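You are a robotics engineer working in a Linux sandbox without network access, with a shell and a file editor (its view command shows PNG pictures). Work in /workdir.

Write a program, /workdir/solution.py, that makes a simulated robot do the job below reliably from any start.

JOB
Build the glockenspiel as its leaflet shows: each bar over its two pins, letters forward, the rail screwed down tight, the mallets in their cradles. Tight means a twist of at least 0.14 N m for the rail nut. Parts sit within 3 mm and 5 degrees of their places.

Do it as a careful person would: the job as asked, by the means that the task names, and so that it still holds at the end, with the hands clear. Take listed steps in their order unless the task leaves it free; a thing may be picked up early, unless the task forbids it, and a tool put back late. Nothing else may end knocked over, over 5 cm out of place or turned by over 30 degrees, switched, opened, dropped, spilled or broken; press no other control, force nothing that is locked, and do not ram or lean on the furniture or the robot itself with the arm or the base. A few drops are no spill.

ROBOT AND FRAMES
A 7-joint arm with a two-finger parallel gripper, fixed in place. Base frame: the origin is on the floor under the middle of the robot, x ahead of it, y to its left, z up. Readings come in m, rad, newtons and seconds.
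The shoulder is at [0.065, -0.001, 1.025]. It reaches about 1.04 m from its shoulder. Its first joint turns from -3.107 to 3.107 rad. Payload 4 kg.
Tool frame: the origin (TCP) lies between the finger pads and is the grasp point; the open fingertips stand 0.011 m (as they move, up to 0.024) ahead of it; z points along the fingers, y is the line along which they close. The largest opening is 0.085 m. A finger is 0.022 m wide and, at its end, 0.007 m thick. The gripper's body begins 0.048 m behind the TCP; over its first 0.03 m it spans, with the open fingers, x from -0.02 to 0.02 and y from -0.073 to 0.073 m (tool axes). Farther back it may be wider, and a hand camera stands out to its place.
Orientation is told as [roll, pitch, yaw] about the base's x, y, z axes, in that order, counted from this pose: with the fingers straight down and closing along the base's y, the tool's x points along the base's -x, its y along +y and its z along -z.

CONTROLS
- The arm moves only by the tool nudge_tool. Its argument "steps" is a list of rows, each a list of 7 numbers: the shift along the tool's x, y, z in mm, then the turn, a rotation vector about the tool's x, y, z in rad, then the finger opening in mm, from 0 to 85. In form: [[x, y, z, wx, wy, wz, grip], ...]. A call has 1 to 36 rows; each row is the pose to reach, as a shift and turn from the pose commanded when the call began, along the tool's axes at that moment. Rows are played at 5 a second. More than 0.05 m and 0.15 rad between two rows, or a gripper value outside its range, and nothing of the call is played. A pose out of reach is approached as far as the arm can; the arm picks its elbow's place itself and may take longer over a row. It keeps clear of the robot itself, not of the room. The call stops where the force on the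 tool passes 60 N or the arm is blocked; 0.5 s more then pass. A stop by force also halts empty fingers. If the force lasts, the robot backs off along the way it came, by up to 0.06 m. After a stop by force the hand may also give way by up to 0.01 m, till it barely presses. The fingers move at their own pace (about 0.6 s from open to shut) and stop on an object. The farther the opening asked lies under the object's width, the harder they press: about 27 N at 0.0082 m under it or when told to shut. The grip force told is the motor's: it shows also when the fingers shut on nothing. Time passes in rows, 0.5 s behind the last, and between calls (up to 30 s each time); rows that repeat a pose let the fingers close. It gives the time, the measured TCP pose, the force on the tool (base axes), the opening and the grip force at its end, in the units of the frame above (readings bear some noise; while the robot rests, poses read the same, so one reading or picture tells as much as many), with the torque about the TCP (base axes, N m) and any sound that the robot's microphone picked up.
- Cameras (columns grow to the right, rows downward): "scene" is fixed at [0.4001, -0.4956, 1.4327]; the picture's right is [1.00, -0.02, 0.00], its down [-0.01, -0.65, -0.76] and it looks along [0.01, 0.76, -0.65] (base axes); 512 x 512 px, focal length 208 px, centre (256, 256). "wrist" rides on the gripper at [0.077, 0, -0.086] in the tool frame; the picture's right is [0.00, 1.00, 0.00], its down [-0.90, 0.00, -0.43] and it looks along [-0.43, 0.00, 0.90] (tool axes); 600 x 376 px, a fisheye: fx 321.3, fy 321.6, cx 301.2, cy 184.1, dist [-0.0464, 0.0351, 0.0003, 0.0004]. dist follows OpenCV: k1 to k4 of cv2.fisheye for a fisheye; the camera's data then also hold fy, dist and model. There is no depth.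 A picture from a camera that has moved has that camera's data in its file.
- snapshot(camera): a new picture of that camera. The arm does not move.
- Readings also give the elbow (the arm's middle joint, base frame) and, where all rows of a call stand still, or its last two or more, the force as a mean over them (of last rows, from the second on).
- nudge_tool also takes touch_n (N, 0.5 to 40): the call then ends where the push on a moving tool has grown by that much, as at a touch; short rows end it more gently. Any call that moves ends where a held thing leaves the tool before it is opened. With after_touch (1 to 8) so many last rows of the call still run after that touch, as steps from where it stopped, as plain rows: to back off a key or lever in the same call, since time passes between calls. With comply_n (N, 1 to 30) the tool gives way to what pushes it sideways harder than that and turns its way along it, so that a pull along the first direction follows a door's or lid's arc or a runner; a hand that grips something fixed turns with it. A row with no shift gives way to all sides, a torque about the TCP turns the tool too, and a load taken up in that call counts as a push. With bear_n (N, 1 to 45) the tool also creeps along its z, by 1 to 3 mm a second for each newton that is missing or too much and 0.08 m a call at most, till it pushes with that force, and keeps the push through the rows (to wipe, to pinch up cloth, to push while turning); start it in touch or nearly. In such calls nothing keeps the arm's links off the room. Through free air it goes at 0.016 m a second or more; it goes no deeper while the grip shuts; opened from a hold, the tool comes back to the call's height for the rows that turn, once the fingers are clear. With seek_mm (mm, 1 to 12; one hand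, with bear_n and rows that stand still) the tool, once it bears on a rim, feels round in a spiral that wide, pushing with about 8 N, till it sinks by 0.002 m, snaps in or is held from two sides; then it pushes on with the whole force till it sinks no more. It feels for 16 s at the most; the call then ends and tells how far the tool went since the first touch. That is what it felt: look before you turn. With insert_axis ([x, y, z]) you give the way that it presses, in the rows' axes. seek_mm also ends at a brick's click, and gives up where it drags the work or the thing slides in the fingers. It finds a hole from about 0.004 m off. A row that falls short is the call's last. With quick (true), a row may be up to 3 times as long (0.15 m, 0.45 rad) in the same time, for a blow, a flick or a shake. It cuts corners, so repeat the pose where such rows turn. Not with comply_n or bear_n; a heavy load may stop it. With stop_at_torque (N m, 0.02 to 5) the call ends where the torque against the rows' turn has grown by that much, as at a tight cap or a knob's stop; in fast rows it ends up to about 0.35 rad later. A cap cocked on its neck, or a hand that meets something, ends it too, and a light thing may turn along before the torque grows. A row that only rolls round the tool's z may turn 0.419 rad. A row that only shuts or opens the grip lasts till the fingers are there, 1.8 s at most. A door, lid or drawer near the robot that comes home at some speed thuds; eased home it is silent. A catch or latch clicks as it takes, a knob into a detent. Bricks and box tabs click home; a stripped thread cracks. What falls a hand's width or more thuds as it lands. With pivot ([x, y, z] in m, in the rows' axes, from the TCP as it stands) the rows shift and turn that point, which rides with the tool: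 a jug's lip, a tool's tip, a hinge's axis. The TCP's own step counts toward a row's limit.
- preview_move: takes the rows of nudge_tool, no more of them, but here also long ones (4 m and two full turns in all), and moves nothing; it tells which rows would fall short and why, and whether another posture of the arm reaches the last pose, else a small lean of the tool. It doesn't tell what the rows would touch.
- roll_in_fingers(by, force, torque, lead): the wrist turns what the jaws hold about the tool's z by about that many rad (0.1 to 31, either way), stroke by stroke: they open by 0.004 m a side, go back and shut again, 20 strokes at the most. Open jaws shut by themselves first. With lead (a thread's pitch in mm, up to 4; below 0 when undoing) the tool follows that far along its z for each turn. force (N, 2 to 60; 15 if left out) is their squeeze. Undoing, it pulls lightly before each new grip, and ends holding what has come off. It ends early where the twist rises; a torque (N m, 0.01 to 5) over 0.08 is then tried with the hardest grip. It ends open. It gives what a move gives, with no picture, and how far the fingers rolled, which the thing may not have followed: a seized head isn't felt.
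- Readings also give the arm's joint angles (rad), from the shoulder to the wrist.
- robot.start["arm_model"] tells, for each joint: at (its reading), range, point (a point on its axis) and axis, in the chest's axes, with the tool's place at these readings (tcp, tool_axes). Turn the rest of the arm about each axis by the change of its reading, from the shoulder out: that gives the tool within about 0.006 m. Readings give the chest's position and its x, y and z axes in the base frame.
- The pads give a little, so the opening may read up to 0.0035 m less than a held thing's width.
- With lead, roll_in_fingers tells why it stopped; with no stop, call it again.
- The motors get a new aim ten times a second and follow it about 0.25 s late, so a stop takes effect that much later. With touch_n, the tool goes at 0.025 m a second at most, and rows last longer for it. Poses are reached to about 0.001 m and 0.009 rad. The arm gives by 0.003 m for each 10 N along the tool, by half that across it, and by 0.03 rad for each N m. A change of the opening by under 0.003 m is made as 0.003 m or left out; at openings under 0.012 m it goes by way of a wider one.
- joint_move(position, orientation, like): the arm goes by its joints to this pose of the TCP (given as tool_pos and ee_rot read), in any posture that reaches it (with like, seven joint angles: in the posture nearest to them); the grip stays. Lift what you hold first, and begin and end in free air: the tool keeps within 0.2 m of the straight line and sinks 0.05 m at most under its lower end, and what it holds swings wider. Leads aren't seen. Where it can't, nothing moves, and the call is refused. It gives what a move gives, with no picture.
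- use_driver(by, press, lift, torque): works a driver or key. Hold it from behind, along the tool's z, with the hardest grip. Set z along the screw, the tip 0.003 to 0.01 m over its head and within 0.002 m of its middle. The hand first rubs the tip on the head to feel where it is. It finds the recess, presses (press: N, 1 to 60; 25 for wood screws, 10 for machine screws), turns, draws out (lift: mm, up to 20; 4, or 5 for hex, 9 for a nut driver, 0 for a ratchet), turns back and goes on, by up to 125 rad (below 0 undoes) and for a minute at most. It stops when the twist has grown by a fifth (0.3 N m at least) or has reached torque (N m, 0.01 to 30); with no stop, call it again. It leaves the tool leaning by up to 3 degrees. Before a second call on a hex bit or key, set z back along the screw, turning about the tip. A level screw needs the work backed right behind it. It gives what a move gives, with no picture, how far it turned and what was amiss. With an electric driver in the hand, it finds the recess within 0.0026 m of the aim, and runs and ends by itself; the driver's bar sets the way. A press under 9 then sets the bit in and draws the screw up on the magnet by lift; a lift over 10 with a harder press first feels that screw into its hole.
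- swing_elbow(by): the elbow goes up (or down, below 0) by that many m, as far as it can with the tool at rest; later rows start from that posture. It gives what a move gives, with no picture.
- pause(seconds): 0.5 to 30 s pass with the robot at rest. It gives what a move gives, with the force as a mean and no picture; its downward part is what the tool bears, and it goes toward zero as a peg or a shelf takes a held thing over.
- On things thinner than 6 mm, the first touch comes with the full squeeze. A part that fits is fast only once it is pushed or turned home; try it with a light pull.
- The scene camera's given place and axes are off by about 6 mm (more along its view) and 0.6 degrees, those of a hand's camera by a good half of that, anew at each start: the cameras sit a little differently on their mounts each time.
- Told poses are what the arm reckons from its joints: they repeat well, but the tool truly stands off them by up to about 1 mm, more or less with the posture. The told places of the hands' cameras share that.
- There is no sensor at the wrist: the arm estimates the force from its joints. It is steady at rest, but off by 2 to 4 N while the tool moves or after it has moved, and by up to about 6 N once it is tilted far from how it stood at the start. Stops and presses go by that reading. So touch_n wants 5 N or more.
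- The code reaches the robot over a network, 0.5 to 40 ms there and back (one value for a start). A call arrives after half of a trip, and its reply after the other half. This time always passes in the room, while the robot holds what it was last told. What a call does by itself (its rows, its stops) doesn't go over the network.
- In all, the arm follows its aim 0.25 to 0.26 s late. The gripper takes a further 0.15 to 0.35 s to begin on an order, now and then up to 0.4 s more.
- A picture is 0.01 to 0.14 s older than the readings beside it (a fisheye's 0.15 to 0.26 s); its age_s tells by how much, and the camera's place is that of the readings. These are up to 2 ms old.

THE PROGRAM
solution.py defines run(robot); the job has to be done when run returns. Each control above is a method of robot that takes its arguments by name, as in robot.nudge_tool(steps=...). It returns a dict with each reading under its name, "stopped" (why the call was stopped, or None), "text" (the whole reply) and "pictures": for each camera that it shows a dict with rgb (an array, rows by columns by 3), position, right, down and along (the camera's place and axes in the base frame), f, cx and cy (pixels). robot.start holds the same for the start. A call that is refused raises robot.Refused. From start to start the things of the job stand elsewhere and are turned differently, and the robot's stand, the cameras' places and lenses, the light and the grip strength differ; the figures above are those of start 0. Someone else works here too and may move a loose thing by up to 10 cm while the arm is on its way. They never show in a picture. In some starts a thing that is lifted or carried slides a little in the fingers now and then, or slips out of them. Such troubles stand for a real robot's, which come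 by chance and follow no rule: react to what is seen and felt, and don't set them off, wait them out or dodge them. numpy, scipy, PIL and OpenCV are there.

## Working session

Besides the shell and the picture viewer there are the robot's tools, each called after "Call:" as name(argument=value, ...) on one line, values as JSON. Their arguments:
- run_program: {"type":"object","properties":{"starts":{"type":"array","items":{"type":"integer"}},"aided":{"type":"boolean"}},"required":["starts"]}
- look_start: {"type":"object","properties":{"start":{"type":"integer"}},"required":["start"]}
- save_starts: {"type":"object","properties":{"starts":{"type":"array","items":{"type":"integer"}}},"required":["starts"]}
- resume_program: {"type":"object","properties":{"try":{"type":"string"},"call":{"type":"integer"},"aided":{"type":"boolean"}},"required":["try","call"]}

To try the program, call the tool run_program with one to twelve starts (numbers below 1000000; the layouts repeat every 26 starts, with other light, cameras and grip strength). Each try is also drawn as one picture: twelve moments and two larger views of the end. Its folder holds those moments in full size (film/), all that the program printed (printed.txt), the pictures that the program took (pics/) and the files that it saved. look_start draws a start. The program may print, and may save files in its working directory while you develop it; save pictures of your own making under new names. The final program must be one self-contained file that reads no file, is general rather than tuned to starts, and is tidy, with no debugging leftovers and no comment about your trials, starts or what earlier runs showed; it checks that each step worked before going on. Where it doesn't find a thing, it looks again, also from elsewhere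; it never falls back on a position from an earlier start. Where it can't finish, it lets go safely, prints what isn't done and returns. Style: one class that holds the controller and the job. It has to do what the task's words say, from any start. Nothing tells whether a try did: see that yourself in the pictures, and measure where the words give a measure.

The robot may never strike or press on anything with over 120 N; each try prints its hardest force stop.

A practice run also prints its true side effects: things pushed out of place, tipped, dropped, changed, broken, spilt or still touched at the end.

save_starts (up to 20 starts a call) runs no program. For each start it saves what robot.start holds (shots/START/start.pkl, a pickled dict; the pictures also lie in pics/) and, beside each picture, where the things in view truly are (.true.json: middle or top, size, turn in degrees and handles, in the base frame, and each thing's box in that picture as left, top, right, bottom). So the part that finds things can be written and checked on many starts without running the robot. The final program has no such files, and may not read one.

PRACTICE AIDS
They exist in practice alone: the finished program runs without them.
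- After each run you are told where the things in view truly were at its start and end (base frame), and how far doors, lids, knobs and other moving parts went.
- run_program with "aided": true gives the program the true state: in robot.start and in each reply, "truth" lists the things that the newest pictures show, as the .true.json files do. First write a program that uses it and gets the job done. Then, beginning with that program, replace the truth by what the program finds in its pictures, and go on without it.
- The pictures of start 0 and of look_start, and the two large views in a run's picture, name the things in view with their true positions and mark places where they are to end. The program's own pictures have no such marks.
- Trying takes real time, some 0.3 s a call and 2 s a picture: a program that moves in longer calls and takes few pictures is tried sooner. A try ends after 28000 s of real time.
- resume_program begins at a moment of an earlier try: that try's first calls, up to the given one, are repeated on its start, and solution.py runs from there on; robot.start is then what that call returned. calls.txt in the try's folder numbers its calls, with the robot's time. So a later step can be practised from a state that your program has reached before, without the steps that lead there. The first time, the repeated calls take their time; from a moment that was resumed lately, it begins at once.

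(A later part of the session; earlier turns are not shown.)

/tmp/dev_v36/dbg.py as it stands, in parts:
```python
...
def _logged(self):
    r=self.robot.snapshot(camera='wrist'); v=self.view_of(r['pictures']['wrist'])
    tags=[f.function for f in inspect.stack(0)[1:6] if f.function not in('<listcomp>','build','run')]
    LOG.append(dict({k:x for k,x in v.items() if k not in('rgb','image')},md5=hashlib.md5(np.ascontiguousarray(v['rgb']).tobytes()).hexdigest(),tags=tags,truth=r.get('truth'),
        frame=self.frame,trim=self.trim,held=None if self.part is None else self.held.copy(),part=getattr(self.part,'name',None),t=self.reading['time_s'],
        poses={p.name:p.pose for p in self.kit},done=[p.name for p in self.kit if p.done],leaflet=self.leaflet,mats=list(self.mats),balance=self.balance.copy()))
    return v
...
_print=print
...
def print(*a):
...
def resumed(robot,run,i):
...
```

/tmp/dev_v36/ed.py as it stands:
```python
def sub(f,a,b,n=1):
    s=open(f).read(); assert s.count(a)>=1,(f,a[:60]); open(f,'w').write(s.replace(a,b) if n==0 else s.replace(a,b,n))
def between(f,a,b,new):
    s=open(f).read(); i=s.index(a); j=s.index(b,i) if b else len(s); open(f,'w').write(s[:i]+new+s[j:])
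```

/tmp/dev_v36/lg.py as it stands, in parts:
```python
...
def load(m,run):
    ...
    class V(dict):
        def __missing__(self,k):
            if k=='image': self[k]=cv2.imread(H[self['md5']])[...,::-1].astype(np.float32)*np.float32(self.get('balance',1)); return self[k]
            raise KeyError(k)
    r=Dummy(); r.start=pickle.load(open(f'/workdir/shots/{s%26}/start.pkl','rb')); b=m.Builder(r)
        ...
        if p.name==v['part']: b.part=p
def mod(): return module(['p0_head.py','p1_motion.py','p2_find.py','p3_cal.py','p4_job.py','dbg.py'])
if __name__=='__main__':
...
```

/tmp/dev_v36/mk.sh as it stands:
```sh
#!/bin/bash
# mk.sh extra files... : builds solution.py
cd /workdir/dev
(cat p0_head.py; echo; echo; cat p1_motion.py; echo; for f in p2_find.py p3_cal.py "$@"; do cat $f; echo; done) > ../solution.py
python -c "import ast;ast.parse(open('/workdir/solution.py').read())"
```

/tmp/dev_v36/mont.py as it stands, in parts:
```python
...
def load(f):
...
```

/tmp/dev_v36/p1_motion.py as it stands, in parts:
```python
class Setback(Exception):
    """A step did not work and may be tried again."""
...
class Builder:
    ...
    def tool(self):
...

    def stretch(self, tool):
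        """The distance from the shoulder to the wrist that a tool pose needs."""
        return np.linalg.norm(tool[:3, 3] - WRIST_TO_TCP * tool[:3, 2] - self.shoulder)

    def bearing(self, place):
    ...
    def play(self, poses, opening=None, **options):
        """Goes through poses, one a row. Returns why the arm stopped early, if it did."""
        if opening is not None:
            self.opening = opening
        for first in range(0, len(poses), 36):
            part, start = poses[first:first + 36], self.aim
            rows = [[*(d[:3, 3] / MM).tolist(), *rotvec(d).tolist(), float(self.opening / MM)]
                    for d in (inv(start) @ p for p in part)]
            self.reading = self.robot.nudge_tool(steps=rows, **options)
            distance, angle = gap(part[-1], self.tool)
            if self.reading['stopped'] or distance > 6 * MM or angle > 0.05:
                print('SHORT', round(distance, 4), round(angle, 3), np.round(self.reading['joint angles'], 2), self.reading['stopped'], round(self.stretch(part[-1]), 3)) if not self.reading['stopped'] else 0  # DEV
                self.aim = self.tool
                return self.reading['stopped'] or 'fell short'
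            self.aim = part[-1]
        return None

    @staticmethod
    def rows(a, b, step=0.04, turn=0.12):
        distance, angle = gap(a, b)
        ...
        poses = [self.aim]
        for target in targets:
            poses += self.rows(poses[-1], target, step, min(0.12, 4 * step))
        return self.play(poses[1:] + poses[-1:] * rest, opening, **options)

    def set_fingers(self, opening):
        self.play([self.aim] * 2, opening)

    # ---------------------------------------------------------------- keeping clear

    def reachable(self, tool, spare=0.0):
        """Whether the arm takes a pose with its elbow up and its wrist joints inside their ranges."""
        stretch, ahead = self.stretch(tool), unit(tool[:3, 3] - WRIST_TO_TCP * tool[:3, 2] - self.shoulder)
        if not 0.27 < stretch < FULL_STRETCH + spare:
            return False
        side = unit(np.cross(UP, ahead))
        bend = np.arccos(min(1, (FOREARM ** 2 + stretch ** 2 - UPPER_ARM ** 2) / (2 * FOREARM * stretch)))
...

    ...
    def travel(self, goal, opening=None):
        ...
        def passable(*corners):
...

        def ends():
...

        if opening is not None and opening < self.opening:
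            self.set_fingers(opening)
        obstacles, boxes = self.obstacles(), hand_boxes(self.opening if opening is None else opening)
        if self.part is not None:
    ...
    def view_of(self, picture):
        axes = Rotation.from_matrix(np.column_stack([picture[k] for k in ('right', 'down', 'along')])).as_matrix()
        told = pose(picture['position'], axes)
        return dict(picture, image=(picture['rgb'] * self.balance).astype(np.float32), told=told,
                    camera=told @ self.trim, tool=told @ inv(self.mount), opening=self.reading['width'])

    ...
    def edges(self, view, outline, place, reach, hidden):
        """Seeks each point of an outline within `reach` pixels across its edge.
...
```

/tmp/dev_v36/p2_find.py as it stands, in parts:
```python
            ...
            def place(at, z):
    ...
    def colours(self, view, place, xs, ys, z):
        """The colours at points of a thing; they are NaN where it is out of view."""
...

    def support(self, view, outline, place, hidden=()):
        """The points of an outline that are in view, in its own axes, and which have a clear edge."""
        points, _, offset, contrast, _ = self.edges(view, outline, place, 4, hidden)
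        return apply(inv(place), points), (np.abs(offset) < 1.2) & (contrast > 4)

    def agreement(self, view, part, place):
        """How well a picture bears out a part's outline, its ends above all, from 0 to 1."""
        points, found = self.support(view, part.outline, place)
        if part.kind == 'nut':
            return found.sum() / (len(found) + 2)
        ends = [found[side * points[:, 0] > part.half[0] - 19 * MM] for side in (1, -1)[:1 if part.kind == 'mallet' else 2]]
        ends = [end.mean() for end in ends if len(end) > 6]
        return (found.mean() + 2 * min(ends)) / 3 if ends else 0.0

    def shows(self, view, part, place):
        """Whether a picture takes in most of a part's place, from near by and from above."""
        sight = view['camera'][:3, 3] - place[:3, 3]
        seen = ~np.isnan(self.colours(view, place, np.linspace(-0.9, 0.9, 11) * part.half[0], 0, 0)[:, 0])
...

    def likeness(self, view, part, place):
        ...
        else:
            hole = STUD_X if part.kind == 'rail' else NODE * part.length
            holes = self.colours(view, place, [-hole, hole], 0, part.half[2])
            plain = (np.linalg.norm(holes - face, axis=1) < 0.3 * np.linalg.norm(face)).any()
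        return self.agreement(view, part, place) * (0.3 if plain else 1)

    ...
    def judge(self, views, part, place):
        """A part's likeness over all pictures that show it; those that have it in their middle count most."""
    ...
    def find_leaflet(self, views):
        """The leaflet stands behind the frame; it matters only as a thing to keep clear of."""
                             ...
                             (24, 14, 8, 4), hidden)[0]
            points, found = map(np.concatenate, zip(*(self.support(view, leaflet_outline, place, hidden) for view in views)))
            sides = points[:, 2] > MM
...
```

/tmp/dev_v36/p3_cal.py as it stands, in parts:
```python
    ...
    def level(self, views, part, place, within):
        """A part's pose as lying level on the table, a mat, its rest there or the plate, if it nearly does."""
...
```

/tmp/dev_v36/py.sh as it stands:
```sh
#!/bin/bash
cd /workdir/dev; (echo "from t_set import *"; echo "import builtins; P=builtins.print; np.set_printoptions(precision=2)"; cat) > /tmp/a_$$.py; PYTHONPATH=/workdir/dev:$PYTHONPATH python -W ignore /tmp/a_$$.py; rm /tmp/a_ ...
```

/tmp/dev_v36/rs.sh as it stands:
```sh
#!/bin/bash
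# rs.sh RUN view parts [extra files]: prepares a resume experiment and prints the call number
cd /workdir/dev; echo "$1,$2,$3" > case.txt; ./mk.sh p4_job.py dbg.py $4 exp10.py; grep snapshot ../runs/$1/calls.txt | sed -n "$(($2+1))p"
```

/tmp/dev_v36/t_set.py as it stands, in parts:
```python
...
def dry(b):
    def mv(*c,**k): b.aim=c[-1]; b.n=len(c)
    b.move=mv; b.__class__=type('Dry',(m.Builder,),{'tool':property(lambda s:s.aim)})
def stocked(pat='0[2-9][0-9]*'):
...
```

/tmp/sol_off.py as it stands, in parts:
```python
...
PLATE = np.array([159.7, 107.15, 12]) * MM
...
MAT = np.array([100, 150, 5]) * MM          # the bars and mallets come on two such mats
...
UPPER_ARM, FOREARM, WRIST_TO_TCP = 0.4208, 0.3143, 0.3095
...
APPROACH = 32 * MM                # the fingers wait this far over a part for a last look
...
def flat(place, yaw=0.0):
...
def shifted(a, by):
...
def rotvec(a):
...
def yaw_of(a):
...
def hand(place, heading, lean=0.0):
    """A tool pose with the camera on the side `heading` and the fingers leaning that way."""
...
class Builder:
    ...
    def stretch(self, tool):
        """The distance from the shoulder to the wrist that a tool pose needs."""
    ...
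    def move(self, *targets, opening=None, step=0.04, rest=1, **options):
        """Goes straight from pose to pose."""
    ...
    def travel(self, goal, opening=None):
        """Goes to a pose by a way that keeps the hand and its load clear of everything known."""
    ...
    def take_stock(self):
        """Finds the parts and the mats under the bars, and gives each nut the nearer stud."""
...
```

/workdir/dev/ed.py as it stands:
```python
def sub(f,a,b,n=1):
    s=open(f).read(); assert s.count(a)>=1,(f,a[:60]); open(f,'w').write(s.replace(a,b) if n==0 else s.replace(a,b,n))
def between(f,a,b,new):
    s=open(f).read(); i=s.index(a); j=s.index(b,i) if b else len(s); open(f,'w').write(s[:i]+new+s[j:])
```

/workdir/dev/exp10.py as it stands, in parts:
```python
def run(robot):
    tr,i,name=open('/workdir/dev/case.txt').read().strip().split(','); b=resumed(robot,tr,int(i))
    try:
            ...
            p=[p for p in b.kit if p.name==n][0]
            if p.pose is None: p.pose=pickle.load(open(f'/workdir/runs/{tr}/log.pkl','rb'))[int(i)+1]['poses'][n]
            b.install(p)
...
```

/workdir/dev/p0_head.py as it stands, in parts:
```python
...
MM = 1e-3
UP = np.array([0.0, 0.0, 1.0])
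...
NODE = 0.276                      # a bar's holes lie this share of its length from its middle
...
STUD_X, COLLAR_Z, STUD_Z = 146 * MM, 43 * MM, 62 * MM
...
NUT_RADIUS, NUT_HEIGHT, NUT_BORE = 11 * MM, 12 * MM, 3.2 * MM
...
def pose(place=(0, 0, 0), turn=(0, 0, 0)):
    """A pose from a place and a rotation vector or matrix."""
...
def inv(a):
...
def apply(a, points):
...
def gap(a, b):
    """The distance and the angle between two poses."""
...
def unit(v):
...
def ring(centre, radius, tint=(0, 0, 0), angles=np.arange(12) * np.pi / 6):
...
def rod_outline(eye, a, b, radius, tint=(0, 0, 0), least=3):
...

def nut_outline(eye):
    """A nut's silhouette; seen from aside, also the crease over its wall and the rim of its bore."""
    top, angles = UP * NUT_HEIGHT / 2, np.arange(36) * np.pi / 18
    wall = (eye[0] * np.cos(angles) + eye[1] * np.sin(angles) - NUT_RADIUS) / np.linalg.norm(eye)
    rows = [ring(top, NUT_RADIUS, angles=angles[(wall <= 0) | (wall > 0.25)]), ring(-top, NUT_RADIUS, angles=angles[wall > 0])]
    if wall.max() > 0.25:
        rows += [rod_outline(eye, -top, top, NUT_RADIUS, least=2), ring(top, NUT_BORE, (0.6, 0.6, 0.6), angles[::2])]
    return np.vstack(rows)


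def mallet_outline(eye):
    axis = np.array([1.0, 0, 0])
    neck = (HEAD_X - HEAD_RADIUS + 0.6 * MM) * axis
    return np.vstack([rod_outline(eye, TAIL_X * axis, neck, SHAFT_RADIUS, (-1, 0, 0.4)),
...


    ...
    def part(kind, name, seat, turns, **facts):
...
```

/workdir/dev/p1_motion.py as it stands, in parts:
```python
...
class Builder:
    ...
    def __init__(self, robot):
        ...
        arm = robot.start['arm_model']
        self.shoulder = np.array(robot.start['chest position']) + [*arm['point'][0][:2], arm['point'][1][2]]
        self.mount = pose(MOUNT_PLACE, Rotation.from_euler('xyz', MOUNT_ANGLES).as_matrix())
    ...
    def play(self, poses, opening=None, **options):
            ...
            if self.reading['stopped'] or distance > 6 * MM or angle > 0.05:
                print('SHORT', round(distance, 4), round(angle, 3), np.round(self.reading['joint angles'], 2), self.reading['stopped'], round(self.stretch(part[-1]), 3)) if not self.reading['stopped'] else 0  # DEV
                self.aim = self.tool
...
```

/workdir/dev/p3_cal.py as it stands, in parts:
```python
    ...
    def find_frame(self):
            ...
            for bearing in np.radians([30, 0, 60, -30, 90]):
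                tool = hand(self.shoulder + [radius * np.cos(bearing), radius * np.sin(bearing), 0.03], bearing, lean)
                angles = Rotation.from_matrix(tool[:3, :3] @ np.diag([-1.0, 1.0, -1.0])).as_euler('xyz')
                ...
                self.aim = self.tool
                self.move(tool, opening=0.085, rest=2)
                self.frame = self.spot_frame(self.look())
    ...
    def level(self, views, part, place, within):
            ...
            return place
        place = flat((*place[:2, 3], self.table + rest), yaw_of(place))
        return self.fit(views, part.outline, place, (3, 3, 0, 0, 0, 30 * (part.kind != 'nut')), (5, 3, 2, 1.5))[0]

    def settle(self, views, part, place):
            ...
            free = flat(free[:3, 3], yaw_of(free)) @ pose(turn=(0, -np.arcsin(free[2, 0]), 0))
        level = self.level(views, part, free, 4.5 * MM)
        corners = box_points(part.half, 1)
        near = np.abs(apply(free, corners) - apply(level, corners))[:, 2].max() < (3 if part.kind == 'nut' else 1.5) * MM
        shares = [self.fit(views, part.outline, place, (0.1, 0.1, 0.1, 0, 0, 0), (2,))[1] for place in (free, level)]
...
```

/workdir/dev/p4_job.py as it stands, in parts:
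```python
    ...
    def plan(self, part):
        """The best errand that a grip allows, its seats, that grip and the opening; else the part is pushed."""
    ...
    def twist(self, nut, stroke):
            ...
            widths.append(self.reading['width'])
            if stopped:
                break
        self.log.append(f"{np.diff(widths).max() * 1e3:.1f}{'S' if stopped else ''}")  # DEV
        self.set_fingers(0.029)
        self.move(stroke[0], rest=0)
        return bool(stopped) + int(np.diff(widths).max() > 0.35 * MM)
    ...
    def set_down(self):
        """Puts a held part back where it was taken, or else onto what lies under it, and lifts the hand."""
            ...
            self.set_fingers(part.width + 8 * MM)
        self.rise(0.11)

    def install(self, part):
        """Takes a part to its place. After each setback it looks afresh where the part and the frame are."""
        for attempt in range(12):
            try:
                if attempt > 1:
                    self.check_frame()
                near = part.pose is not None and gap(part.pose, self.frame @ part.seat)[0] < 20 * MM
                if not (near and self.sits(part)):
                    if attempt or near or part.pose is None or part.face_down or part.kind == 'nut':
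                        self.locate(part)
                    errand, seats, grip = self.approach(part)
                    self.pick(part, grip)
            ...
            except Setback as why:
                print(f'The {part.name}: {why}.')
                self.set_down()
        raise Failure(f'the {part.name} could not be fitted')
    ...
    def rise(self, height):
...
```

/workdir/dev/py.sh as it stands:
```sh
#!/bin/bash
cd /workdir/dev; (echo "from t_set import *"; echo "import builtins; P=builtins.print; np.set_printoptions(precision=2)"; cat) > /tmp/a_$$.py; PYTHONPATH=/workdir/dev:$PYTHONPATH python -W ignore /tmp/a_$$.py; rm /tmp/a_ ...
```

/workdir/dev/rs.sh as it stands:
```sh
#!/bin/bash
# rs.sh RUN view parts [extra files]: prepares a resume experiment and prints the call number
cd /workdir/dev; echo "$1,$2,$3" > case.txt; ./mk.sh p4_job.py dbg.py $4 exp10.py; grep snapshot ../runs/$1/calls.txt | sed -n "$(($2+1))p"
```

```bash
cd /workdir/dev && cat t_stock.txt | head -50; R='03[2456]*' ./py.sh < t_stock.txt > /tmp/stock_old.txt 2>&1; tail -30 /tmp/stock_old.txt
```

```text
import json
for run in sorted(os.path.basename(r) for r in glob.glob('/workdir/runs/'+os.environ['R'])):
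    b,L=load(m,run); V=[v for v in L if 'take_stock' in v['tags']]; restore(b,V[-1]); b.mats=[]
    for p in b.kit: p.pose=None
    it=iter([V[k:k+10] for k in range(0,len(V),10)]+[[]]*3); b.survey=lambda *a: next(it); b.take_stock()
    T=[t for v in V for t in v['truth'] or []]; out=''
    for p in b.kit:
        if p.pose is None: out+=f' NO {p.name}'; continue
        if T:
            e=min((p.pose[:3,3]-np.array(t.get('centre',(9,9,9)))+(p.kind=='mallet')*p.pose[:3,0]*0.004 for t in T),key=np.linalg.norm)*1e3
            if np.abs(e).max()>2.7 or p.face_down: out+=f' {p.name} {e} {p.face_down}'
    P(run,len(V),len(L),V[0].get('balance'),out)
032_start0 10 105 None 
032_start19 10 89 None 
032_start24 19 108 None  right nut [127.59 231.57   3.19] False
032_start25 30 155 None 
032_start4 30 157 None 
032_start6 30 101 None 
034_start0 10 17 [0.98 1.03 1.  ] 
034_start11 30 37 [1.   0.99 1.01] 
034_start12 10 17 [1.   0.99 1.  ]  NO right nut
034_start13 10 17 [1.04 0.99 0.94] 
034_start19 10 17 [0.96 1.02 1.08] 
034_start6 10 17 [1.03 1.01 0.93] 
035_start0 10 114 [0.98 1.03 1.  ] 
035_start11 20 193 [1.01 0.99 1.01] 
035_start12 20 97 [1. 1. 1.]  right nut [ 0.36  1.92 -4.24] False
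035_start13 10 94 [1.04 0.99 0.93] 
035_start19 10 128 [0.96 1.02 1.08] 
035_start6 10 110 [1.03 1.   0.93] 
036_start0 10 107 [0.98 1.03 1.  ] 
036_start11 20 158 [1.   0.99 1.01] 
036_start12 10 140 [1. 1. 1.]  NO right nut
036_start14 10 168 [1.02 0.99 0.98] 
036_start19 10 189 [0.96 1.02 1.08] 
036_start23 10 153 [1.04 1.   0.93] 
```

```bash
cd /workdir/dev && python - <<'E'
from ed import *
between('p0_head.py','def nut_outline(eye):','def mallet_outline','''def nut_outline(eye):
    """A nut's silhouette, the crease over its wall, and its bore unless the eye looks through that from close by."""
    top, angles, distance = UP * NUT_HEIGHT / 2, np.arange(36) * np.pi / 18, np.linalg.norm(eye)
    wall = (eye[0] * np.cos(angles) + eye[1] * np.sin(angles) - NUT_RADIUS) / distance
    rows = [ring(top, NUT_RADIUS, angles=angles[(wall <= 0) | (wall > 0.25)]), ring(-top, NUT_RADIUS, angles=angles[wall > 0])]
    if wall.max() > 0.25:
        rows.append(rod_outline(eye, -top, top, NUT_RADIUS, least=2))
    if wall.max() > 0.25 or distance > 0.14:
        rows.append(ring(top, NUT_BORE, (0.6, 0.6, 0.6), angles[::2]))
    return np.vstack(rows)


''')
sub('p1_motion.py','''        told = pose(picture['position'], axes)
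        return dict(picture, image=(picture['rgb'] * self.balance).astype(np.float32), told=told,
                    camera=told @ self.trim, tool=told @ inv(self.mount), opening=self.reading['width'])''',
'''        told, image = pose(picture['position'], axes), (picture['rgb'] * self.balance).astype(np.float32)
        return dict(picture, image=image, grain=np.median(np.linalg.norm(cv2.Laplacian(image, -1), axis=2)), told=told,
                    camera=told @ self.trim, tool=told @ inv(self.mount), opening=self.reading['width'])''')
between('p2_find.py','    def support(','    def shows(','''    def support(self, view, outline, place, hidden=()):
        """The points of an outline that are in view, in its own axes, which of them have an edge
        that stands out of the picture's grain, and which mark how far along its x the thing lies."""
        points, slopes, offset, contrast, _ = self.edges(view, outline, place, 2, hidden)
        found = (np.abs(offset) < 1.2) & (contrast > max(4, 1.1 * view['grain']))
        return apply(inv(place), points), found, np.abs(unit(slopes) @ place[:3, 0]) > 0.35

    def agreement(self, view, part, place):
        """How well a picture bears out a part's outline, its ends and holes above all, from 0 to 1."""
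        points, found, crosswise = self.support(view, part.outline, place)
        if part.kind == 'nut':
            return found.sum() / (len(found) + 2)
        ends = [found[crosswise & (side * points[:, 0] > 0)] for side in (1, -1)[:1 if part.kind == 'mallet' else 2]]
        ends = [end.mean() for end in ends if len(end) > 6]
        return (found.mean() + 2 * min(ends)) / 3 if ends else 0.0

''')
sub('p2_find.py',"points, found = map(np.concatenate","points, found, _ = map(np.concatenate")
sub('p2_find.py','''            hole = STUD_X if part.kind == 'rail' else NODE * part.length
            holes = self.colours(view, place, [-hole, hole], 0, part.half[2])
            plain = (np.linalg.norm(holes - face, axis=1) < 0.3 * np.linalg.norm(face)).any()
''','''            hole = STUD_X if part.kind == 'rail' else NODE * part.length
            holes, beside = (self.colours(view, place, [-x, x], 0, part.half[2]) for x in (hole, hole - 8 * MM))
            plain = (np.linalg.norm(holes - beside, axis=1) < 0.2 * np.linalg.norm(beside, axis=1)).any()
''')
sub('lg.py',"            raise KeyError(k)","            if k=='grain': self[k]=np.median(np.linalg.norm(cv2.Laplacian(self['image'],-1),axis=2)); return self[k]\n            raise KeyError(k)")
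sub('t_stock.txt',"b.take_stock()","old=b.leaflet; b.leaflet=None; b.find_leaflet(V[2:8]); lf=None if b.leaflet is None or old is None else np.round(gap(old,b.leaflet)[0]*1e3); b.take_stock()")
sub('t_stock.txt',"V[0].get('balance'),out","lf,'min',min((round(b.judge(V,p,p.pose),2),p.name) for p in b.kit if p.pose is not None),out")
E
(R='03[24]*' ./py.sh < t_stock.txt > /tmp/s1.txt 2>&1 & R='03[56]*' ./py.sh < t_stock.txt > /tmp/s2.txt 2>&1; wait); cat /tmp/s1.txt /tmp/s2.txt | sed 's/np.float64//'
```

```text
032_start0 10 105 None min ((0.74), 'right nut') 
032_start19 10 89 None min ((0.83), 'purple bar') 
032_start24 19 108 0.0 min ((0.21), 'right nut')  right nut [127.59 231.57   3.19] False
032_start25 30 155 0.0 min ((0.71), 'front mallet') 
032_start4 30 157 0.0 min ((0.81), 'rail') 
032_start6 30 101 0.0 min ((0.85), 'front mallet') 
034_start0 10 17 None min ((0.74), 'right nut') 
034_start11 30 37 0.0 min ((0.8), 'orange bar') 
034_start12 10 17 None min ((0.79), 'blue bar')  NO right nut
034_start13 10 17 None min ((0.75), 'front mallet') 
034_start19 10 17 None min ((0.77), 'orange bar') 
034_start6 10 17 None min ((0.79), 'front mallet') 
035_start0 10 114 None min ((0.74), 'right nut') 
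035_start11 20 193 0.0 min ((0.71), 'yellow bar') 
035_start12 20 97 0.0 min ((0.65), 'right nut')  right nut [ 0.3   1.78 -4.24] False
035_start13 10 94 None min ((0.63), 'front mallet') 
035_start19 10 128 None min ((0.81), 'purple bar') 
035_start6 10 110 None min ((0.79), 'blue bar') 
036_start0 10 107 None min ((0.74), 'right nut') 
036_start11 20 158 0.0 min ((0.7), 'yellow bar') 
036_start12 10 140 None min ((0.46), 'right nut')  right nut [ 1.09  1.61 -4.34] False
036_start14 10 168 None min ((0.71), 'front mallet') 
036_start19 10 189 None min ((0.82), 'blue bar') 
036_start23 10 153 None min ((0.86), 'blue bar') 
```

```bash
cd /workdir && grep -rhoi "stopped in row [0-9]*: [a-z ,']*" runs/*/dev.txt runs/*/printed.txt | sed 's/row [0-9]*/row N/' | sort | uniq -c | sort -rn | head; grep -rhi "swing_elbow" runs/*/calls.txt | head -3; grep -rh "twist\|torque" runs/0[01]*/printed.txt runs/0[12]*/dev.txt | cut -c1-260 | sort -R | head -5
```

```text
     32 stopped in row N: the force on the tool changed by as much as was asked
     31 stopped in row N: the held thing left the tool
     28 stopped in row N: the force on the tool 
     12 stopped in row N: the force on the tool
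      7 stopped in row N: the torque grew by the amount asked
ft_torque: [-0.12, 0.11, -0.17]
ft_torque: [-0.23, 0.27, -0.16]
ft_torque: [0.16, -0.32, 0.09]
ft_torque: [-0.13, 0.22, 0.04]
ft_torque: [0.13, -0.15, -0.22]
```

```bash
cd /workdir/dev && ./sh.sh 036_start23 67 92 190; python - <<'E'
from ed import *
between('p3_cal.py',"        floors = [size[2] for under","        height = place[2, 3] - self.table","""        beyond = [((np.abs(apply(inv(under), place[:3, 3])) - size)[:2].max(), size[2])
                  for under, size in [(self.frame, PLATE)] + [(mat, MAT) for mat in self.mats]]
        floors = [top for out, top in beyond if out < 15 * MM] + [0] * (min(beyond)[0] > -15 * MM)
        rests = [floor + part.half[2] for floor in floors] + [part.rest] * (part.kind in ('bar', 'mallet'))
""")
E
cat > exp11.py <<'E'
def run(robot):
    tr,i,name=open('/workdir/dev/case.txt').read().strip().split(','); b=resumed(robot,tr,int(i))
    nut=b.kit[10]; nut.pose=pickle.load(open(f'/workdir/runs/{tr}/log.pkl','rb'))[int(i)+1]['poses']['right nut']
    errand,seats,grip,opening=b.plan(nut); goal=shifted(nut.pose@grip,APPROACH*UP)
    def rep(tag,goal):
        j=b.reading['joint angles']; w=lambda t:t[:3,3]-WRIST_TO_TCP*t[:3,2]-b.shoulder
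        true=np.sqrt(UPPER_ARM**2+FOREARM**2+2*UPPER_ARM*FOREARM*np.cos(j[3]))
        _print(tag,'goal',round(b.stretch(goal),4),'got',round(b.stretch(b.tool),4),'by j4',round(true,4),np.round((b.tool-goal)[:3,3]*1e3,1),np.round(j,2),[l[:200] for l in b.reading['text'].split('\n') if 'row' in l or 'reach' in l])
    _print(b.shoulder,robot.start['chest position'],robot.start['chest axes'],np.round(b.reading['joint angles'],2))
    try: b.travel(goal,opening)
    except Setback as e: pass
    rep('travel',goal)
    b.move(goal,rest=3); rep('again',goal)
    b.move(goal,rest=8); rep('again',goal)
    b.reading=robot.swing_elbow(by=0.2); rep('swing',goal); _print(b.reading['text'][:300]); b.aim=b.tool
    b.move(goal,rest=3); rep('again',goal)
    d=inv(b.aim)@goal
    _print(robot.preview_move(steps=[[*(d[:3,3]/MM).tolist(),*rotvec(d).tolist(),30]])['text'][:400])
E
echo "036_start23,70,x" > case.txt; ./mk.sh p4_job.py dbg.py exp11.py; grep snapshot ../runs/036_start23/calls.txt | sed -n "71p"
```

```text
67 sits left nut 3 [-0.34 -0.29 -0.45] [-1.45 2.27 -0.03] 0.8
70 right nut examined [311.97 268.12 0.11] [1.14 -0.35 40.06] [0.96]
70 SHORT 0.0099 0.012 [0.26 1.52 -0.55 0.32 0.37 0.46 0.22] None 0.725
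70 The right nut: the arm stopped on its way: fell short.
70 SHORT 0.0095 0.009 [0.26 1.46 -0.53 0.34 0.37 0.51 0.2 ] None 0.724
73 right nut examined [311.94 262.81 6. ] [-0. -0. 40.06] [0.96]
74 right nut seen put [312.75 263.64 6. ] [-0. -0. 40.06] 0.0 tool [307.32 250.53 56.45] [-179.48 -49.79 69.54] 0.035
74 The right nut: it is not where it was.
78 right nut examined [313.07 256.35 13.68] [0.67 -0.58 39.99] [0.17 0.96 0.96]
79 right nut seen put [309.93 255.56 13.67] [0.67 -0.58 39.99] 1.0 tool [308.53 243.45 64.55] [-179.6 -50.82 69.47] 0.035
79 gripped 0.0 16.7 [-0.7 0.05 -1.15] [-0.01 0.08 -0.31] 0.9
79 The right nut: the fingers did not close on it.
83 right nut examined [315.61 268.72 6. ] [0. -0. 40.] [0.12 0.96 0.96]
83 SHORT 0.0135 0.015 [0.37 1.48 -0.05 0.31 0.04 0.46 0.02] None 0.726
83 The right nut: the arm stopped on its way: fell short.
83 SHORT 0.014 0.016 [0.37 1.44 -0.05 0.32 0.04 0.51 0.02] None 0.725
87 right nut examined [314.58 263.7 12.02] [1.44 -2.98 40.01] [0.64 0.64 0.64]
88 right nut seen put [314.87 267.59 12.24] [1.44 -2.98 40.01] 0.71 tool [311.88 250.57 64.05] [178.45 -53.29 78.78] 0.035
88 gripped 0.0203 22.6 [-0.3 0.03 0.63] [0.05 -0.22 -0.07] -0.1
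89 hold [0.1 -0.09 -5.31] [-2.38 1.71 -0.03] 0.68 5
90 hold [0.08 -0.01 -0.34] [0.35 0.94 0. ] 0.76 5
91 hold [0.12 0.02 -0.52] [-1.33 -0.6 0.01] 0.72 5
92 hold [-0.09 0.06 0.15] [1.28 0.54 0. ] 0.86 1
92 The right nut: it does not come to rest over its place.
393 641.2 s snapshot
```

Call:
resume_program(try="036_start23", call=393)

```text
start 23: the program ran to its end; ended at 652 s after 7 calls; force stops 0; side effects: none; picture: runs/037_start23/film.png
truly, at the start (base frame, m): glockenspiel frame middle [0.551, 0.361, 0.756], turned -40.0 degrees; tone bar middle [0.292, 0.482, 0.742], turned -44.0 degrees; tone bar middle [0.795, 0.031, 0.742], turned -41.0 degrees; tone bar middle [0.677, 0.133, 0.742], turned -41.0 degrees; tone bar middle [0.217, 0.554, 0.742], turned -44.0 degrees; tone bar middle [0.717, 0.099, 0.742], turned -41.0 degrees; tone bar middle [0.329, 0.446, 0.742], turned -44.0 degrees; tone bar middle [0.756, 0.065, 0.742], turned -41.0 degrees; tone bar middle [0.255, 0.518, 0.742], turned -44.0 degrees; keeper rail middle [0.424, 0.242, 0.729], turned -48.0 degrees; mallet middle [0.402, 0.627, 0.744], turned -44.0 degrees; mallet middle [0.857, 0.216, 0.744], turned -41.0 degrees; rail nut middle [0.335, 0.621, 0.736], turned 72.0 degrees; rail nut middle [0.959, 0.361, 0.731], turned 34.0 degrees; parts rest middle [0.315, 0.543, 0.738], turned -44.0 degrees; glockenspiel leaflet middle [0.717, 0.572, 0.858], turned -43.0 degrees
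truly, at the end (base frame, m): glockenspiel frame middle [0.55, 0.361, 0.756], turned -40.0 degrees; tone bar middle [0.559, 0.395, 0.759], turned -40.0 degrees; tone bar middle [0.583, 0.376, 0.759], turned -40.0 degrees; tone bar middle [0.608, 0.358, 0.759], turned -40.0 degrees; tone bar middle [0.634, 0.34, 0.759], turned -40.0 degrees; tone bar middle [0.658, 0.32, 0.759], turned -41.0 degrees; keeper rail middle [0.593, 0.412, 0.772], turned 140.0 degrees; mallet middle [0.402, 0.627, 0.744], turned -44.0 degrees; mallet middle [0.857, 0.216, 0.744], turned -41.0 degrees; rail nut middle [0.959, 0.361, 0.731], turned 34.0 degrees; patch lead middle [1.009, 0.073, 0.728]; parts rest middle [0.775, 0.127, 0.738], turned -41.0 degrees; glockenspiel leaflet middle [0.717, 0.572, 0.858], turned -43.0 degrees; patch lead middle [0.949, 0.013, 0.728]; patch plug middle [1.101, 0.008, 0.731], turned 92.0 degrees; patch plug middle [1.074, -0.019, 0.731], turned 66.0 degrees
[0.06   0.0001 1.0247] [-0.0, 0.0001, 1.0247] [[1.0, 0.0, 0.0], [0.0, 1.0, 0.0], [0.0, 0.0, 1.0]] [-0.1   1.48 -0.92  0.72  0.39  0.5   0.8 ]
travel goal 0.7254 got 0.7255 by j4 0.7264 [ 2.4 -0.8  9.7] [ 0.26  1.52 -0.55  0.31  0.37  0.47  0.23] []
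again goal 0.7254 got 0.7255 by j4 0.7264 [-2.2  1.2 -9.1] [ 0.26  1.54 -0.54  0.31  0.37  0.46  0.22] []
again goal 0.7254 got 0.7252 by j4 0.7261 [-0.2 -0.2 -0.3] [ 0.26  1.53 -0.55  0.32  0.37  0.46  0.23] []
swing goal 0.7254 got 0.7252 by j4 0.726 [-0.2 -0.1  0.1] [ 0.27  1.52 -0.43  0.32  0.2   0.46  0.28] ['out of reach, approached as far as the arm can: row 1']
time_s: 650.7
tool_pos: [0.9508, 0.3585, 0.7814]
ee_rot: [-0.031, 0.89, -2.641]
ft_force: [0.6, -0.7, -1.4]
ft_torque: [0.12, -0.04, 0.13]
width: 0.0355
gripper_force: 0.0
joint angles: [0.272, 1.522, -0.428, 0.319, 0.201, 0.456, 0.276]
elbow: [0.4662, 0.108, 1.0479]
out of reach, approached as far 
again goal 0.7254 got 0.7259 by j4 0.7267 [-0.2 -0.1 -0.1] [ 0.28  1.52 -0.42  0.3   0.2   0.47  0.27] []
every row is in reach
```

```bash
cd /workdir/dev && python - <<'E'
from ed import *
between('exp11.py',"    try: b.travel",None,'''    old=robot.nudge_tool
    class R:
        Refused=robot.Refused
        def nudge_tool(s,**k):
            _print(np.round(k['steps'],2)[-6:],len(k['steps'])); return old(**k)
    b.robot=R()
    try: b.travel(goal,opening)
    except Setback as e: pass
    rep('travel',goal); _print(b.reading['text'][:900],list(b.reading))
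    b.reading=robot.pause(seconds=1); rep('pause',goal)
    b.reading=robot.nudge_tool(steps=[[0,0,0,0,0,0,35]]); rep('zero',goal)
''')
E
./mk.sh p4_job.py dbg.py exp11.py
```

```text
(no output)
```

Call:
resume_program(try="036_start23", call=393)

```text
start 23: the program ran to its end; ended at 648 s after 4 calls; force stops 0; side effects: none; picture: runs/038_start23/film.png
truly, at the start (base frame, m): glockenspiel frame middle [0.551, 0.361, 0.756], turned -40.0 degrees; tone bar middle [0.292, 0.482, 0.742], turned -44.0 degrees; tone bar middle [0.795, 0.031, 0.742], turned -41.0 degrees; tone bar middle [0.677, 0.133, 0.742], turned -41.0 degrees; tone bar middle [0.217, 0.554, 0.742], turned -44.0 degrees; tone bar middle [0.717, 0.099, 0.742], turned -41.0 degrees; tone bar middle [0.329, 0.446, 0.742], turned -44.0 degrees; tone bar middle [0.756, 0.065, 0.742], turned -41.0 degrees; tone bar middle [0.255, 0.518, 0.742], turned -44.0 degrees; keeper rail middle [0.424, 0.242, 0.729], turned -48.0 degrees; mallet middle [0.402, 0.627, 0.744], turned -44.0 degrees; mallet middle [0.857, 0.216, 0.744], turned -41.0 degrees; rail nut middle [0.335, 0.621, 0.736], turned 72.0 degrees; rail nut middle [0.959, 0.361, 0.731], turned 34.0 degrees; parts rest middle [0.315, 0.543, 0.738], turned -44.0 degrees; glockenspiel leaflet middle [0.717, 0.572, 0.858], turned -43.0 degrees
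truly, at the end (base frame, m): glockenspiel frame middle [0.55, 0.361, 0.756], turned -40.0 degrees; tone bar middle [0.583, 0.376, 0.759], turned -40.0 degrees; tone bar middle [0.608, 0.358, 0.759], turned -40.0 degrees; tone bar middle [0.634, 0.34, 0.759], turned -40.0 degrees; tone bar middle [0.658, 0.32, 0.759], turned -41.0 degrees; keeper rail middle [0.593, 0.412, 0.772], turned 140.0 degrees; mallet middle [0.402, 0.627, 0.744], turned -44.0 degrees; mallet middle [0.857, 0.216, 0.744], turned -41.0 degrees; rail nut middle [0.959, 0.361, 0.731], turned 34.0 degrees; patch lead middle [1.009, 0.073, 0.728]; parts rest middle [0.775, 0.127, 0.738], turned -41.0 degrees; glockenspiel leaflet middle [0.717, 0.572, 0.858], turned -43.0 degrees; patch lead middle [0.949, 0.013, 0.728]; patch plug middle [1.101, 0.008, 0.731], turned 92.0 degrees; patch plug middle [1.074, -0.019, 0.731], turned 66.0 degrees; patch lead middle [0.888, -0.047, 0.728]
[0.06   0.0001 1.0247] [-0.0, 0.0001, 1.0247] [[1.0, 0.0, 0.0], [0.0, 1.0, 0.0], [0.0, 0.0, 1.0]] [-0.1   1.48 -0.92  0.72  0.39  0.5   0.8 ]
[[ 0.  0.  0.  0.  0.  0. 35.]
 [ 0.  0.  0.  0.  0.  0. 35.]] 2
[[ 67.29  -1.42 -12.53  -0.09   0.01   0.08  35.  ]
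 [ 90.51  -2.93  13.8   -0.17   0.03   0.16  35.  ]
 [113.74  -4.43  40.13  -0.26   0.04   0.24  35.  ]
 [ 80.32  -4.49  69.61  -0.26   0.04   0.24  35.  ]
 [ 80.32  -4.49  69.61  -0.26   0.04   0.24  35.  ]
 [ 80.32  -4.49  69.61  -0.26   0.04   0.24  35.  ]] 8
travel goal 0.7254 got 0.7254 by j4 0.726 [-0.6  0.4 -0.4] [ 0.26  1.53 -0.55  0.32  0.37  0.46  0.22] []
time_s: 645.6
tool_pos: [0.9504, 0.359, 0.7809]
ee_rot: [-0.03, 0.888, -2.639]
ft_force: [-1.2, -0.3, -4.6]
mean force: [0.09, -0.51, -1.36]
ft_torque: [0.3, -0.52, 0.11]
width: 0.0352
gripper_force: 0.1
joint angles: [0.262, 1.531, -0.548, 0.318, 0.368, 0.461, 0.222]
elbow: [0.468, 0.102, 1.0452]
joints allow a turn about the tool's z of: [3.491, -2.967]
chest position: [0.0001, 0.0001, 1.0247]
chest axes: [[1.0, 0.0, -0.0001], [0.0, 1.0, 0.0], [0.0001, 0.0, 1.0]] ['stopped', 'text', 'time_s', 'tool_pos', 'ee_rot', 'ft_force', 'mean force', 'ft_torque', 'width', 'gripper_force', 'joint angles', 'elbow', "joints allow a turn about the tool's z of", 'chest position', 'chest axes', 'pictures']
pause goal 0.7254 got 0.7248 by j4 0.726 [-0.2  0.1  0.5] [ 0.26  1.53 -0.55  0.32  0.37  0.46  0.22] []
zero goal 0.7254 got 0.7248 by j4 0.726 [-0.2  0.1  0.4] [ 0.26  1.53 -0.55  0.32  0.37  0.46  0.22] []
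```

```bash
cd /workdir/dev && python - <<'E'
from ed import *
between('exp11.py',"    old=robot.nudge_tool",None,'''    try: b.travel(goal,opening)
    except Setback as e: pass
    rep('travel',goal); _print(b.reading['text'][-500:][:0],b.reading['time_s'],'mean force' in b.reading)
    b.reading=robot.pause(seconds=1); rep('pause',goal); b.aim=goal
    out=unit(goal[:3,3]-WRIST_TO_TCP*goal[:3,2]-b.shoulder)
    up=shifted(goal,0.04*UP); b.move(up,rest=2); rep('up',up)
    far=shifted(up,0.03*out); b.move(far,step=0.004,rest=2); rep('far',far); _print(b.reading['stopped'],[l for l in b.reading['text'].split('\\n') if l.split(':')[0] not in b.reading])
    b.reading=robot.pause(seconds=1); rep('pause',far); b.aim=b.tool
    back=shifted(up,-0.03*out); b.move(back,rest=2); rep('back',back)
    b.reading=robot.swing_elbow(by=0.2); rep('swing',back); _print(b.reading['time_s'])
    b.reading=robot.swing_elbow(by=0.2); rep('swing',back); _print(b.reading['time_s'])
    for k in range(3):
        b.aim=back; b.move(up,goal,rest=2); rep('goal',goal); b.aim=goal; b.move(up,back,rest=2); rep('back',back)
''')
E
./mk.sh p4_job.py dbg.py exp11.py
```

```text
(no output)
```

Call:
resume_program(try="036_start23", call=393)

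```text
start 23: the program ran to its end; ended at 667 s after 15 calls; force stops 0; side effects: none; picture: runs/039_start23/film.png
truly, at the start (base frame, m): glockenspiel frame middle [0.551, 0.361, 0.756], turned -40.0 degrees; tone bar middle [0.292, 0.482, 0.742], turned -44.0 degrees; tone bar middle [0.795, 0.031, 0.742], turned -41.0 degrees; tone bar middle [0.677, 0.133, 0.742], turned -41.0 degrees; tone bar middle [0.217, 0.554, 0.742], turned -44.0 degrees; tone bar middle [0.717, 0.099, 0.742], turned -41.0 degrees; tone bar middle [0.329, 0.446, 0.742], turned -44.0 degrees; tone bar middle [0.756, 0.065, 0.742], turned -41.0 degrees; tone bar middle [0.255, 0.518, 0.742], turned -44.0 degrees; keeper rail middle [0.424, 0.242, 0.729], turned -48.0 degrees; mallet middle [0.402, 0.627, 0.744], turned -44.0 degrees; mallet middle [0.857, 0.216, 0.744], turned -41.0 degrees; rail nut middle [0.335, 0.621, 0.736], turned 72.0 degrees; rail nut middle [0.959, 0.361, 0.731], turned 34.0 degrees; parts rest middle [0.315, 0.543, 0.738], turned -44.0 degrees; glockenspiel leaflet middle [0.717, 0.572, 0.858], turned -43.0 degrees
truly, at the end (base frame, m): glockenspiel frame middle [0.55, 0.361, 0.756], turned -40.0 degrees; tone bar middle [0.485, 0.451, 0.759], turned -40.0 degrees; tone bar middle [0.51, 0.432, 0.759], turned -40.0 degrees; tone bar middle [0.535, 0.414, 0.759], turned -40.0 degrees; tone bar middle [0.559, 0.395, 0.759], turned -40.0 degrees; tone bar middle [0.583, 0.376, 0.759], turned -40.0 degrees; tone bar middle [0.608, 0.358, 0.759], turned -40.0 degrees; tone bar middle [0.634, 0.34, 0.759], turned -40.0 degrees; tone bar middle [0.658, 0.32, 0.759], turned -41.0 degrees; keeper rail middle [0.593, 0.412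, 0.772], turned 140.0 degrees; mallet middle [0.857, 0.216, 0.744], turned -41.0 degrees; rail nut middle [0.959, 0.361, 0.731], turned 34.0 degrees; parts rest middle [0.775, 0.127, 0.738], turned -41.0 degrees; glockenspiel leaflet middle [0.717, 0.572, 0.858], turned -43.0 degrees; patch lead middle [1.009, 0.073, 0.728]; patch lead middle [0.949, 0.013, 0.728]
[0.06   0.0001 1.0247] [-0.0, 0.0001, 1.0247] [[1.0, 0.0, 0.0], [0.0, 1.0, 0.0], [0.0, 0.0, 1.0]] [-0.1   1.48 -0.92  0.72  0.39  0.5   0.8 ]
travel goal 0.7254 got 0.7254 by j4 0.726 [-0.6  0.4 -0.4] [ 0.26  1.53 -0.55  0.32  0.37  0.46  0.22] []
 645.6 True
pause goal 0.7254 got 0.7248 by j4 0.726 [-0.2  0.1  0.5] [ 0.26  1.53 -0.55  0.32  0.37  0.46  0.22] []
up goal 0.7238 got 0.7235 by j4 0.7246 [ 0.2 -0.3  1. ] [ 0.26  1.46 -0.53  0.34  0.37  0.5   0.2 ] []
far goal 0.7538 got 0.735 by j4 0.735 [-17.3  -6.2   2.1] [ 0.32  1.58 -0.58  0.04  0.33  0.66  0.3 ] ['out of reach, approached as far as the arm can: row 4 (row 4: joint 4 at its end (1 is at the shoulder); short by 0.003 m and 0.0 rad)']
None []
pause goal 0.7538 got 0.735 by j4 0.735 [-17.2  -6.4   1.9] [ 0.32  1.58 -0.58  0.04  0.33  0.66  0.3 ] []
back goal 0.6939 got 0.6933 by j4 0.6951 [ 0.3 -0.3  0.3] [ 0.21  1.33 -0.45  0.67  0.39  0.31  0.08] []
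swing goal 0.6939 got 0.6937 by j4 0.6937 [ 0.   0.3 -0.1] [ 0.32  1.29 -0.02  0.68 -0.46  0.32  0.57] ['out of reach, approached as far as the arm can: row 1']
655.7
swing goal 0.6939 got 0.6934 by j4 0.6937 [0.2 0.1 0. ] [ 0.32  1.29 -0.02  0.68 -0.46  0.32  0.57] ['out of reach, approached as far as the arm can: row 1']
656.5
goal goal 0.7254 got 0.7256 by j4 0.7253 [ 0.4  0.5 -0.2] [ 0.34  1.5   0.06  0.33 -0.44  0.46  0.46] []
back goal 0.6939 got 0.6934 by j4 0.6937 [0.1 0.4 0.9] [ 0.32  1.29 -0.03  0.68 -0.46  0.32  0.57] []
goal goal 0.7254 got 0.7252 by j4 0.7251 [0.4 0.  0.2] [ 0.34  1.5   0.06  0.33 -0.44  0.46  0.46] []
back goal 0.6939 got 0.6931 by j4 0.6934 [-0.2  0.4  0.6] [ 0.32  1.29 -0.03  0.68 -0.45  0.32  0.56] []
goal goal 0.7254 got 0.7251 by j4 0.725 [ 0.   0.1 -0.2] [ 0.34  1.5   0.05  0.34 -0.43  0.46  0.46] []
back goal 0.6939 got 0.6934 by j4 0.6934 [-0.1  0.6  0.3] [ 0.33  1.29  0.    0.68 -0.51  0.32  0.6 ] []
```

```bash
cd /workdir/dev && python - <<'E'
from ed import *
between('p1_motion.py',"            distance, angle = gap(part[-1], self.tool)\n","        return None\n\n    @staticmethod\n    def rows",'''            ended_early = self.reading['stopped'] or 'out of reach' in self.reading['text']
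            if not ended_early and not self.stands_at(part[-1]):
                print('LAG', np.round(gap(part[-1], self.tool), 4), np.round(self.reading['joint angles'], 2))  # DEV
                self.reading = self.robot.pause(seconds=1)
            arrived = self.stands_at(part[-1])
            self.aim = part[-1] if arrived and not ended_early else self.tool
            print('SHORT', np.round(gap(part[-1], self.tool), 4), np.round(self.reading['joint angles'], 2), round(self.stretch(part[-1]), 3), [l[50:130] for l in self.reading['text'].split('\\n') if 'out of' in l]) if not self.reading['stopped'] and (ended_early or not arrived) else 0  # DEV
            if self.reading['stopped'] or not arrived:
                return self.reading['stopped'] or 'fell short'
''')
sub('p1_motion.py','''    def stretch(self, tool):
        """The distance from the shoulder to the wrist that a tool pose needs."""
        return np.linalg.norm(tool[:3, 3] - WRIST_TO_TCP * tool[:3, 2] - self.shoulder)
''','''    def stands_at(self, tool):
        return np.all(np.less(gap(tool, self.tool), (6 * MM, 0.05)))

    def to_wrist(self, tool):
        """The line from the shoulder to the wrist that a tool pose needs."""
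        return tool[:3, 3] - WRIST_TO_TCP * tool[:3, 2] - self.shoulder

    def stretch(self, tool):
        return np.linalg.norm(self.to_wrist(tool))
''')
sub('p1_motion.py',"unit(tool[:3, 3] - WRIST_TO_TCP * tool[:3, 2] - self.shoulder)","unit(self.to_wrist(tool))")
sub('p1_motion.py','''    # ---------------------------------------------------------------- keeping clear
''','''    def lift_elbow(self):
        """Brings the elbow up again if it has drifted to one side."""
        ahead, elbow = unit(self.to_wrist(self.tool)), np.array(self.reading['elbow']) - self.shoulder
        side = unit(np.cross(UP, ahead))
        if abs(elbow @ side) > 0.5 * elbow @ np.cross(ahead, side):
            print('ELBOW', np.round(self.reading['joint angles'], 2))  # DEV
            self.reading = self.robot.swing_elbow(by=0.25)

    def perch(self, bearing, radius=0.45, lean=0.65):
        """A pose high above the table."""
        return hand(self.shoulder + [radius * np.cos(bearing), radius * np.sin(bearing), 0.03], bearing, lean)

    def unwind(self, tool):
        """Goes to a pose in free air by the joints, into the arm's usual posture."""
        angles = Rotation.from_matrix(tool[:3, :3] @ np.diag([-1.0, 1.0, -1.0])).as_euler('xyz')
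        self.reading = self.robot.joint_move(position=tool[:3, 3].tolist(), orientation=angles.tolist(),
                                             like=[float(self.bearing(tool[:3, 3])), 0.2, 0, 1.6, 0, 0.8, 0])
        self.aim = self.tool

    # ---------------------------------------------------------------- keeping clear
''')
sub('p1_motion.py','''        if opening is not None and opening < self.opening:
            self.set_fingers(opening)
''','''        self.lift_elbow()
        if opening is not None and opening < self.opening:
            self.set_fingers(opening)
''')
between('p3_cal.py',"                tool = hand(self.shoulder + [radius","                self.move(tool, opening=0.085","""                tool = self.perch(bearing, radius, lean)
                self.unwind(tool)
""")
sub('p3_cal.py','''        place = flat((*place[:2, 3], self.table + rest), yaw_of(place))
''','''        sight = np.mean([view['camera'][:3, 3] for view in views] or [place[:3, 3] + UP], 0) - place[:3, 3]
        place = flat(place[:3, 3] + sight * (rest - height) / sight[2], yaw_of(place))
''')
sub('p3_cal.py',"level = self.level(views, part, free, 4.5 * MM)","level = self.level(views, part, free, (10 if part.kind == 'nut' else 4.5) * MM)")
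sub('p3_cal.py',".max() < (3 if part.kind == 'nut' else 1.5) * MM",".max() < (3 if part.kind == 'nut' else 1.5) * MM")
sub('p4_job.py','''        self.rise(0.11)

''','''        self.rise(0.11)

    def recover(self):
        """Gets the hand empty and clear after a setback, and the wrist right if it has flipped over."""
        self.set_down()
        if self.reading['joint angles'][5] < 0:
            perch = self.perch(self.bearing(self.frame[:3, 3]))
            for _ in range(3):
                with suppress(Setback):
                    self.travel(perch)
            self.unwind(perch)

''')
sub('p4_job.py','''                print(f'The {part.name}: {why}.')
                self.set_down()''','''                print(f'The {part.name}: {why}.')
                self.recover()''')
sub('p4_job.py','''            if stopped:
                break
        self.log''','''            if stopped:
                break
        if stopped and 'torque' not in stopped:
            raise Setback(f'the stroke ended early: {stopped}')
        self.log''')
sub('dbg.py',"t=self.reading['time_s'],","t=self.reading['time_s'],joints=self.reading['joint angles'],")
sub('t_set.py',"    b.move=mv;","    b.lift_elbow=lambda:None; b.move=mv;")
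E
grep -n "self.part = None\|self.part, self.held" p4_job.py; ./rs.sh 036_start0 86 "right nut"
```

```text
169:        self.part, self.held = part, inv(self.tool) @ part.pose
273:        self.part = None
371:            self.part = None
441 719.7 s snapshot
```

```bash
cd /workdir/dev && python - <<'E'
from ed import *
sub('p4_job.py','''            self.part = None
            self.set_fingers(part.width + 8 * MM)
        self.rise(0.11)''','''            self.part = None
        if self.opening == 0 and (part is not None or self.reading['width'] > 2 * MM):
            self.set_fingers(min(self.reading['width'] + 9 * MM, 0.085))
        self.rise(0.11)''')
E
./rs.sh 036_start0 86 "right nut"
```

```text
441 719.7 s snapshot
```

Call:
resume_program(try="036_start0", call=441)

```text
start 0: the program ran to its end; ended at 1059 s after 203 calls; force stops 0; side effects: none; picture: runs/040_start0/film.png
truly, at the start (base frame, m): glockenspiel frame middle [0.569, 0.305, 0.756], turned -45.0 degrees; tone bar middle [0.301, 0.427, 0.742], turned -46.0 degrees; tone bar middle [0.763, -0.037, 0.742], turned -41.0 degrees; tone bar middle [0.645, 0.065, 0.742], turned -41.0 degrees; tone bar middle [0.229, 0.502, 0.742], turned -46.0 degrees; tone bar middle [0.684, 0.031, 0.742], turned -41.0 degrees; tone bar middle [0.337, 0.389, 0.742], turned -46.0 degrees; tone bar middle [0.724, -0.003, 0.742], turned -41.0 degrees; tone bar middle [0.265, 0.465, 0.742], turned -46.0 degrees; keeper rail middle [0.43, 0.184, 0.729], turned -48.0 degrees; mallet middle [0.416, 0.568, 0.744], turned -46.0 degrees; mallet middle [0.825, 0.148, 0.744], turned -41.0 degrees; rail nut middle [0.323, 0.537, 0.736], turned -44.0 degrees; c six piano key middle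 [0.086, 0.676, 0.794], turned to -0.0 degrees (shut 0.0, open 3.0); b five piano key middle [0.064, 0.684, 0.794], turned to -0.0 degrees (shut 0.0, open 3.0); a five piano key middle [0.047, 0.702, 0.794], turned to -0.0 degrees (shut 0.0, open 3.0)
truly, at the end (base frame, m): glockenspiel frame middle [0.568, 0.304, 0.756], turned -45.0 degrees; tone bar middle [0.511, 0.4, 0.759], turned -45.0 degrees; tone bar middle [0.534, 0.38, 0.759], turned -45.0 degrees; tone bar middle [0.558, 0.359, 0.759], turned -45.0 degrees; tone bar middle [0.58, 0.338, 0.759], turned -45.0 degrees; tone bar middle [0.604, 0.317, 0.759], turned -45.0 degrees; tone bar middle [0.627, 0.296, 0.759], turned -45.0 degrees; tone bar middle [0.65, 0.275, 0.759], turned -45.0 degrees; tone bar middle [0.671, 0.253, 0.759], turned -45.0 degrees; keeper rail middle [0.617, 0.351, 0.772], turned -45.0 degrees; mallet middle [0.416, 0.568, 0.744], turned -46.0 degrees; mallet middle [0.825, 0.148, 0.744], turned -41.0 degrees; rail nut middle [0.719, 0.248, 0.782], turned 140.0 degrees; glockenspiel leaflet middle [0.751, 0.436, 0.858], turned -45.0 degrees; parts rest middle [0.743, 0.06, 0.738], turned -41.0 degrees; patch lead middle [0.949, -0.057, 0.728]
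truly, parts that move: c six piano key turns from 0 (shut) to 3 (open) degrees: -0 at the start, -0 to -0 on the way, -0 at the end; b five piano key turns from 0 (shut) to 3 (open) degrees: -0 at the start, -0 to -0 on the way, -0 at the end; a five piano key turns from 0 (shut) to 3 (open) degrees: -0 at the start, -0 to -0 on the way, -0 at the end; a sharp five piano key turns from 0 (shut) to 3 (open) degrees: -0 at the start, -0 to -0 on the way, -0 at the end
```

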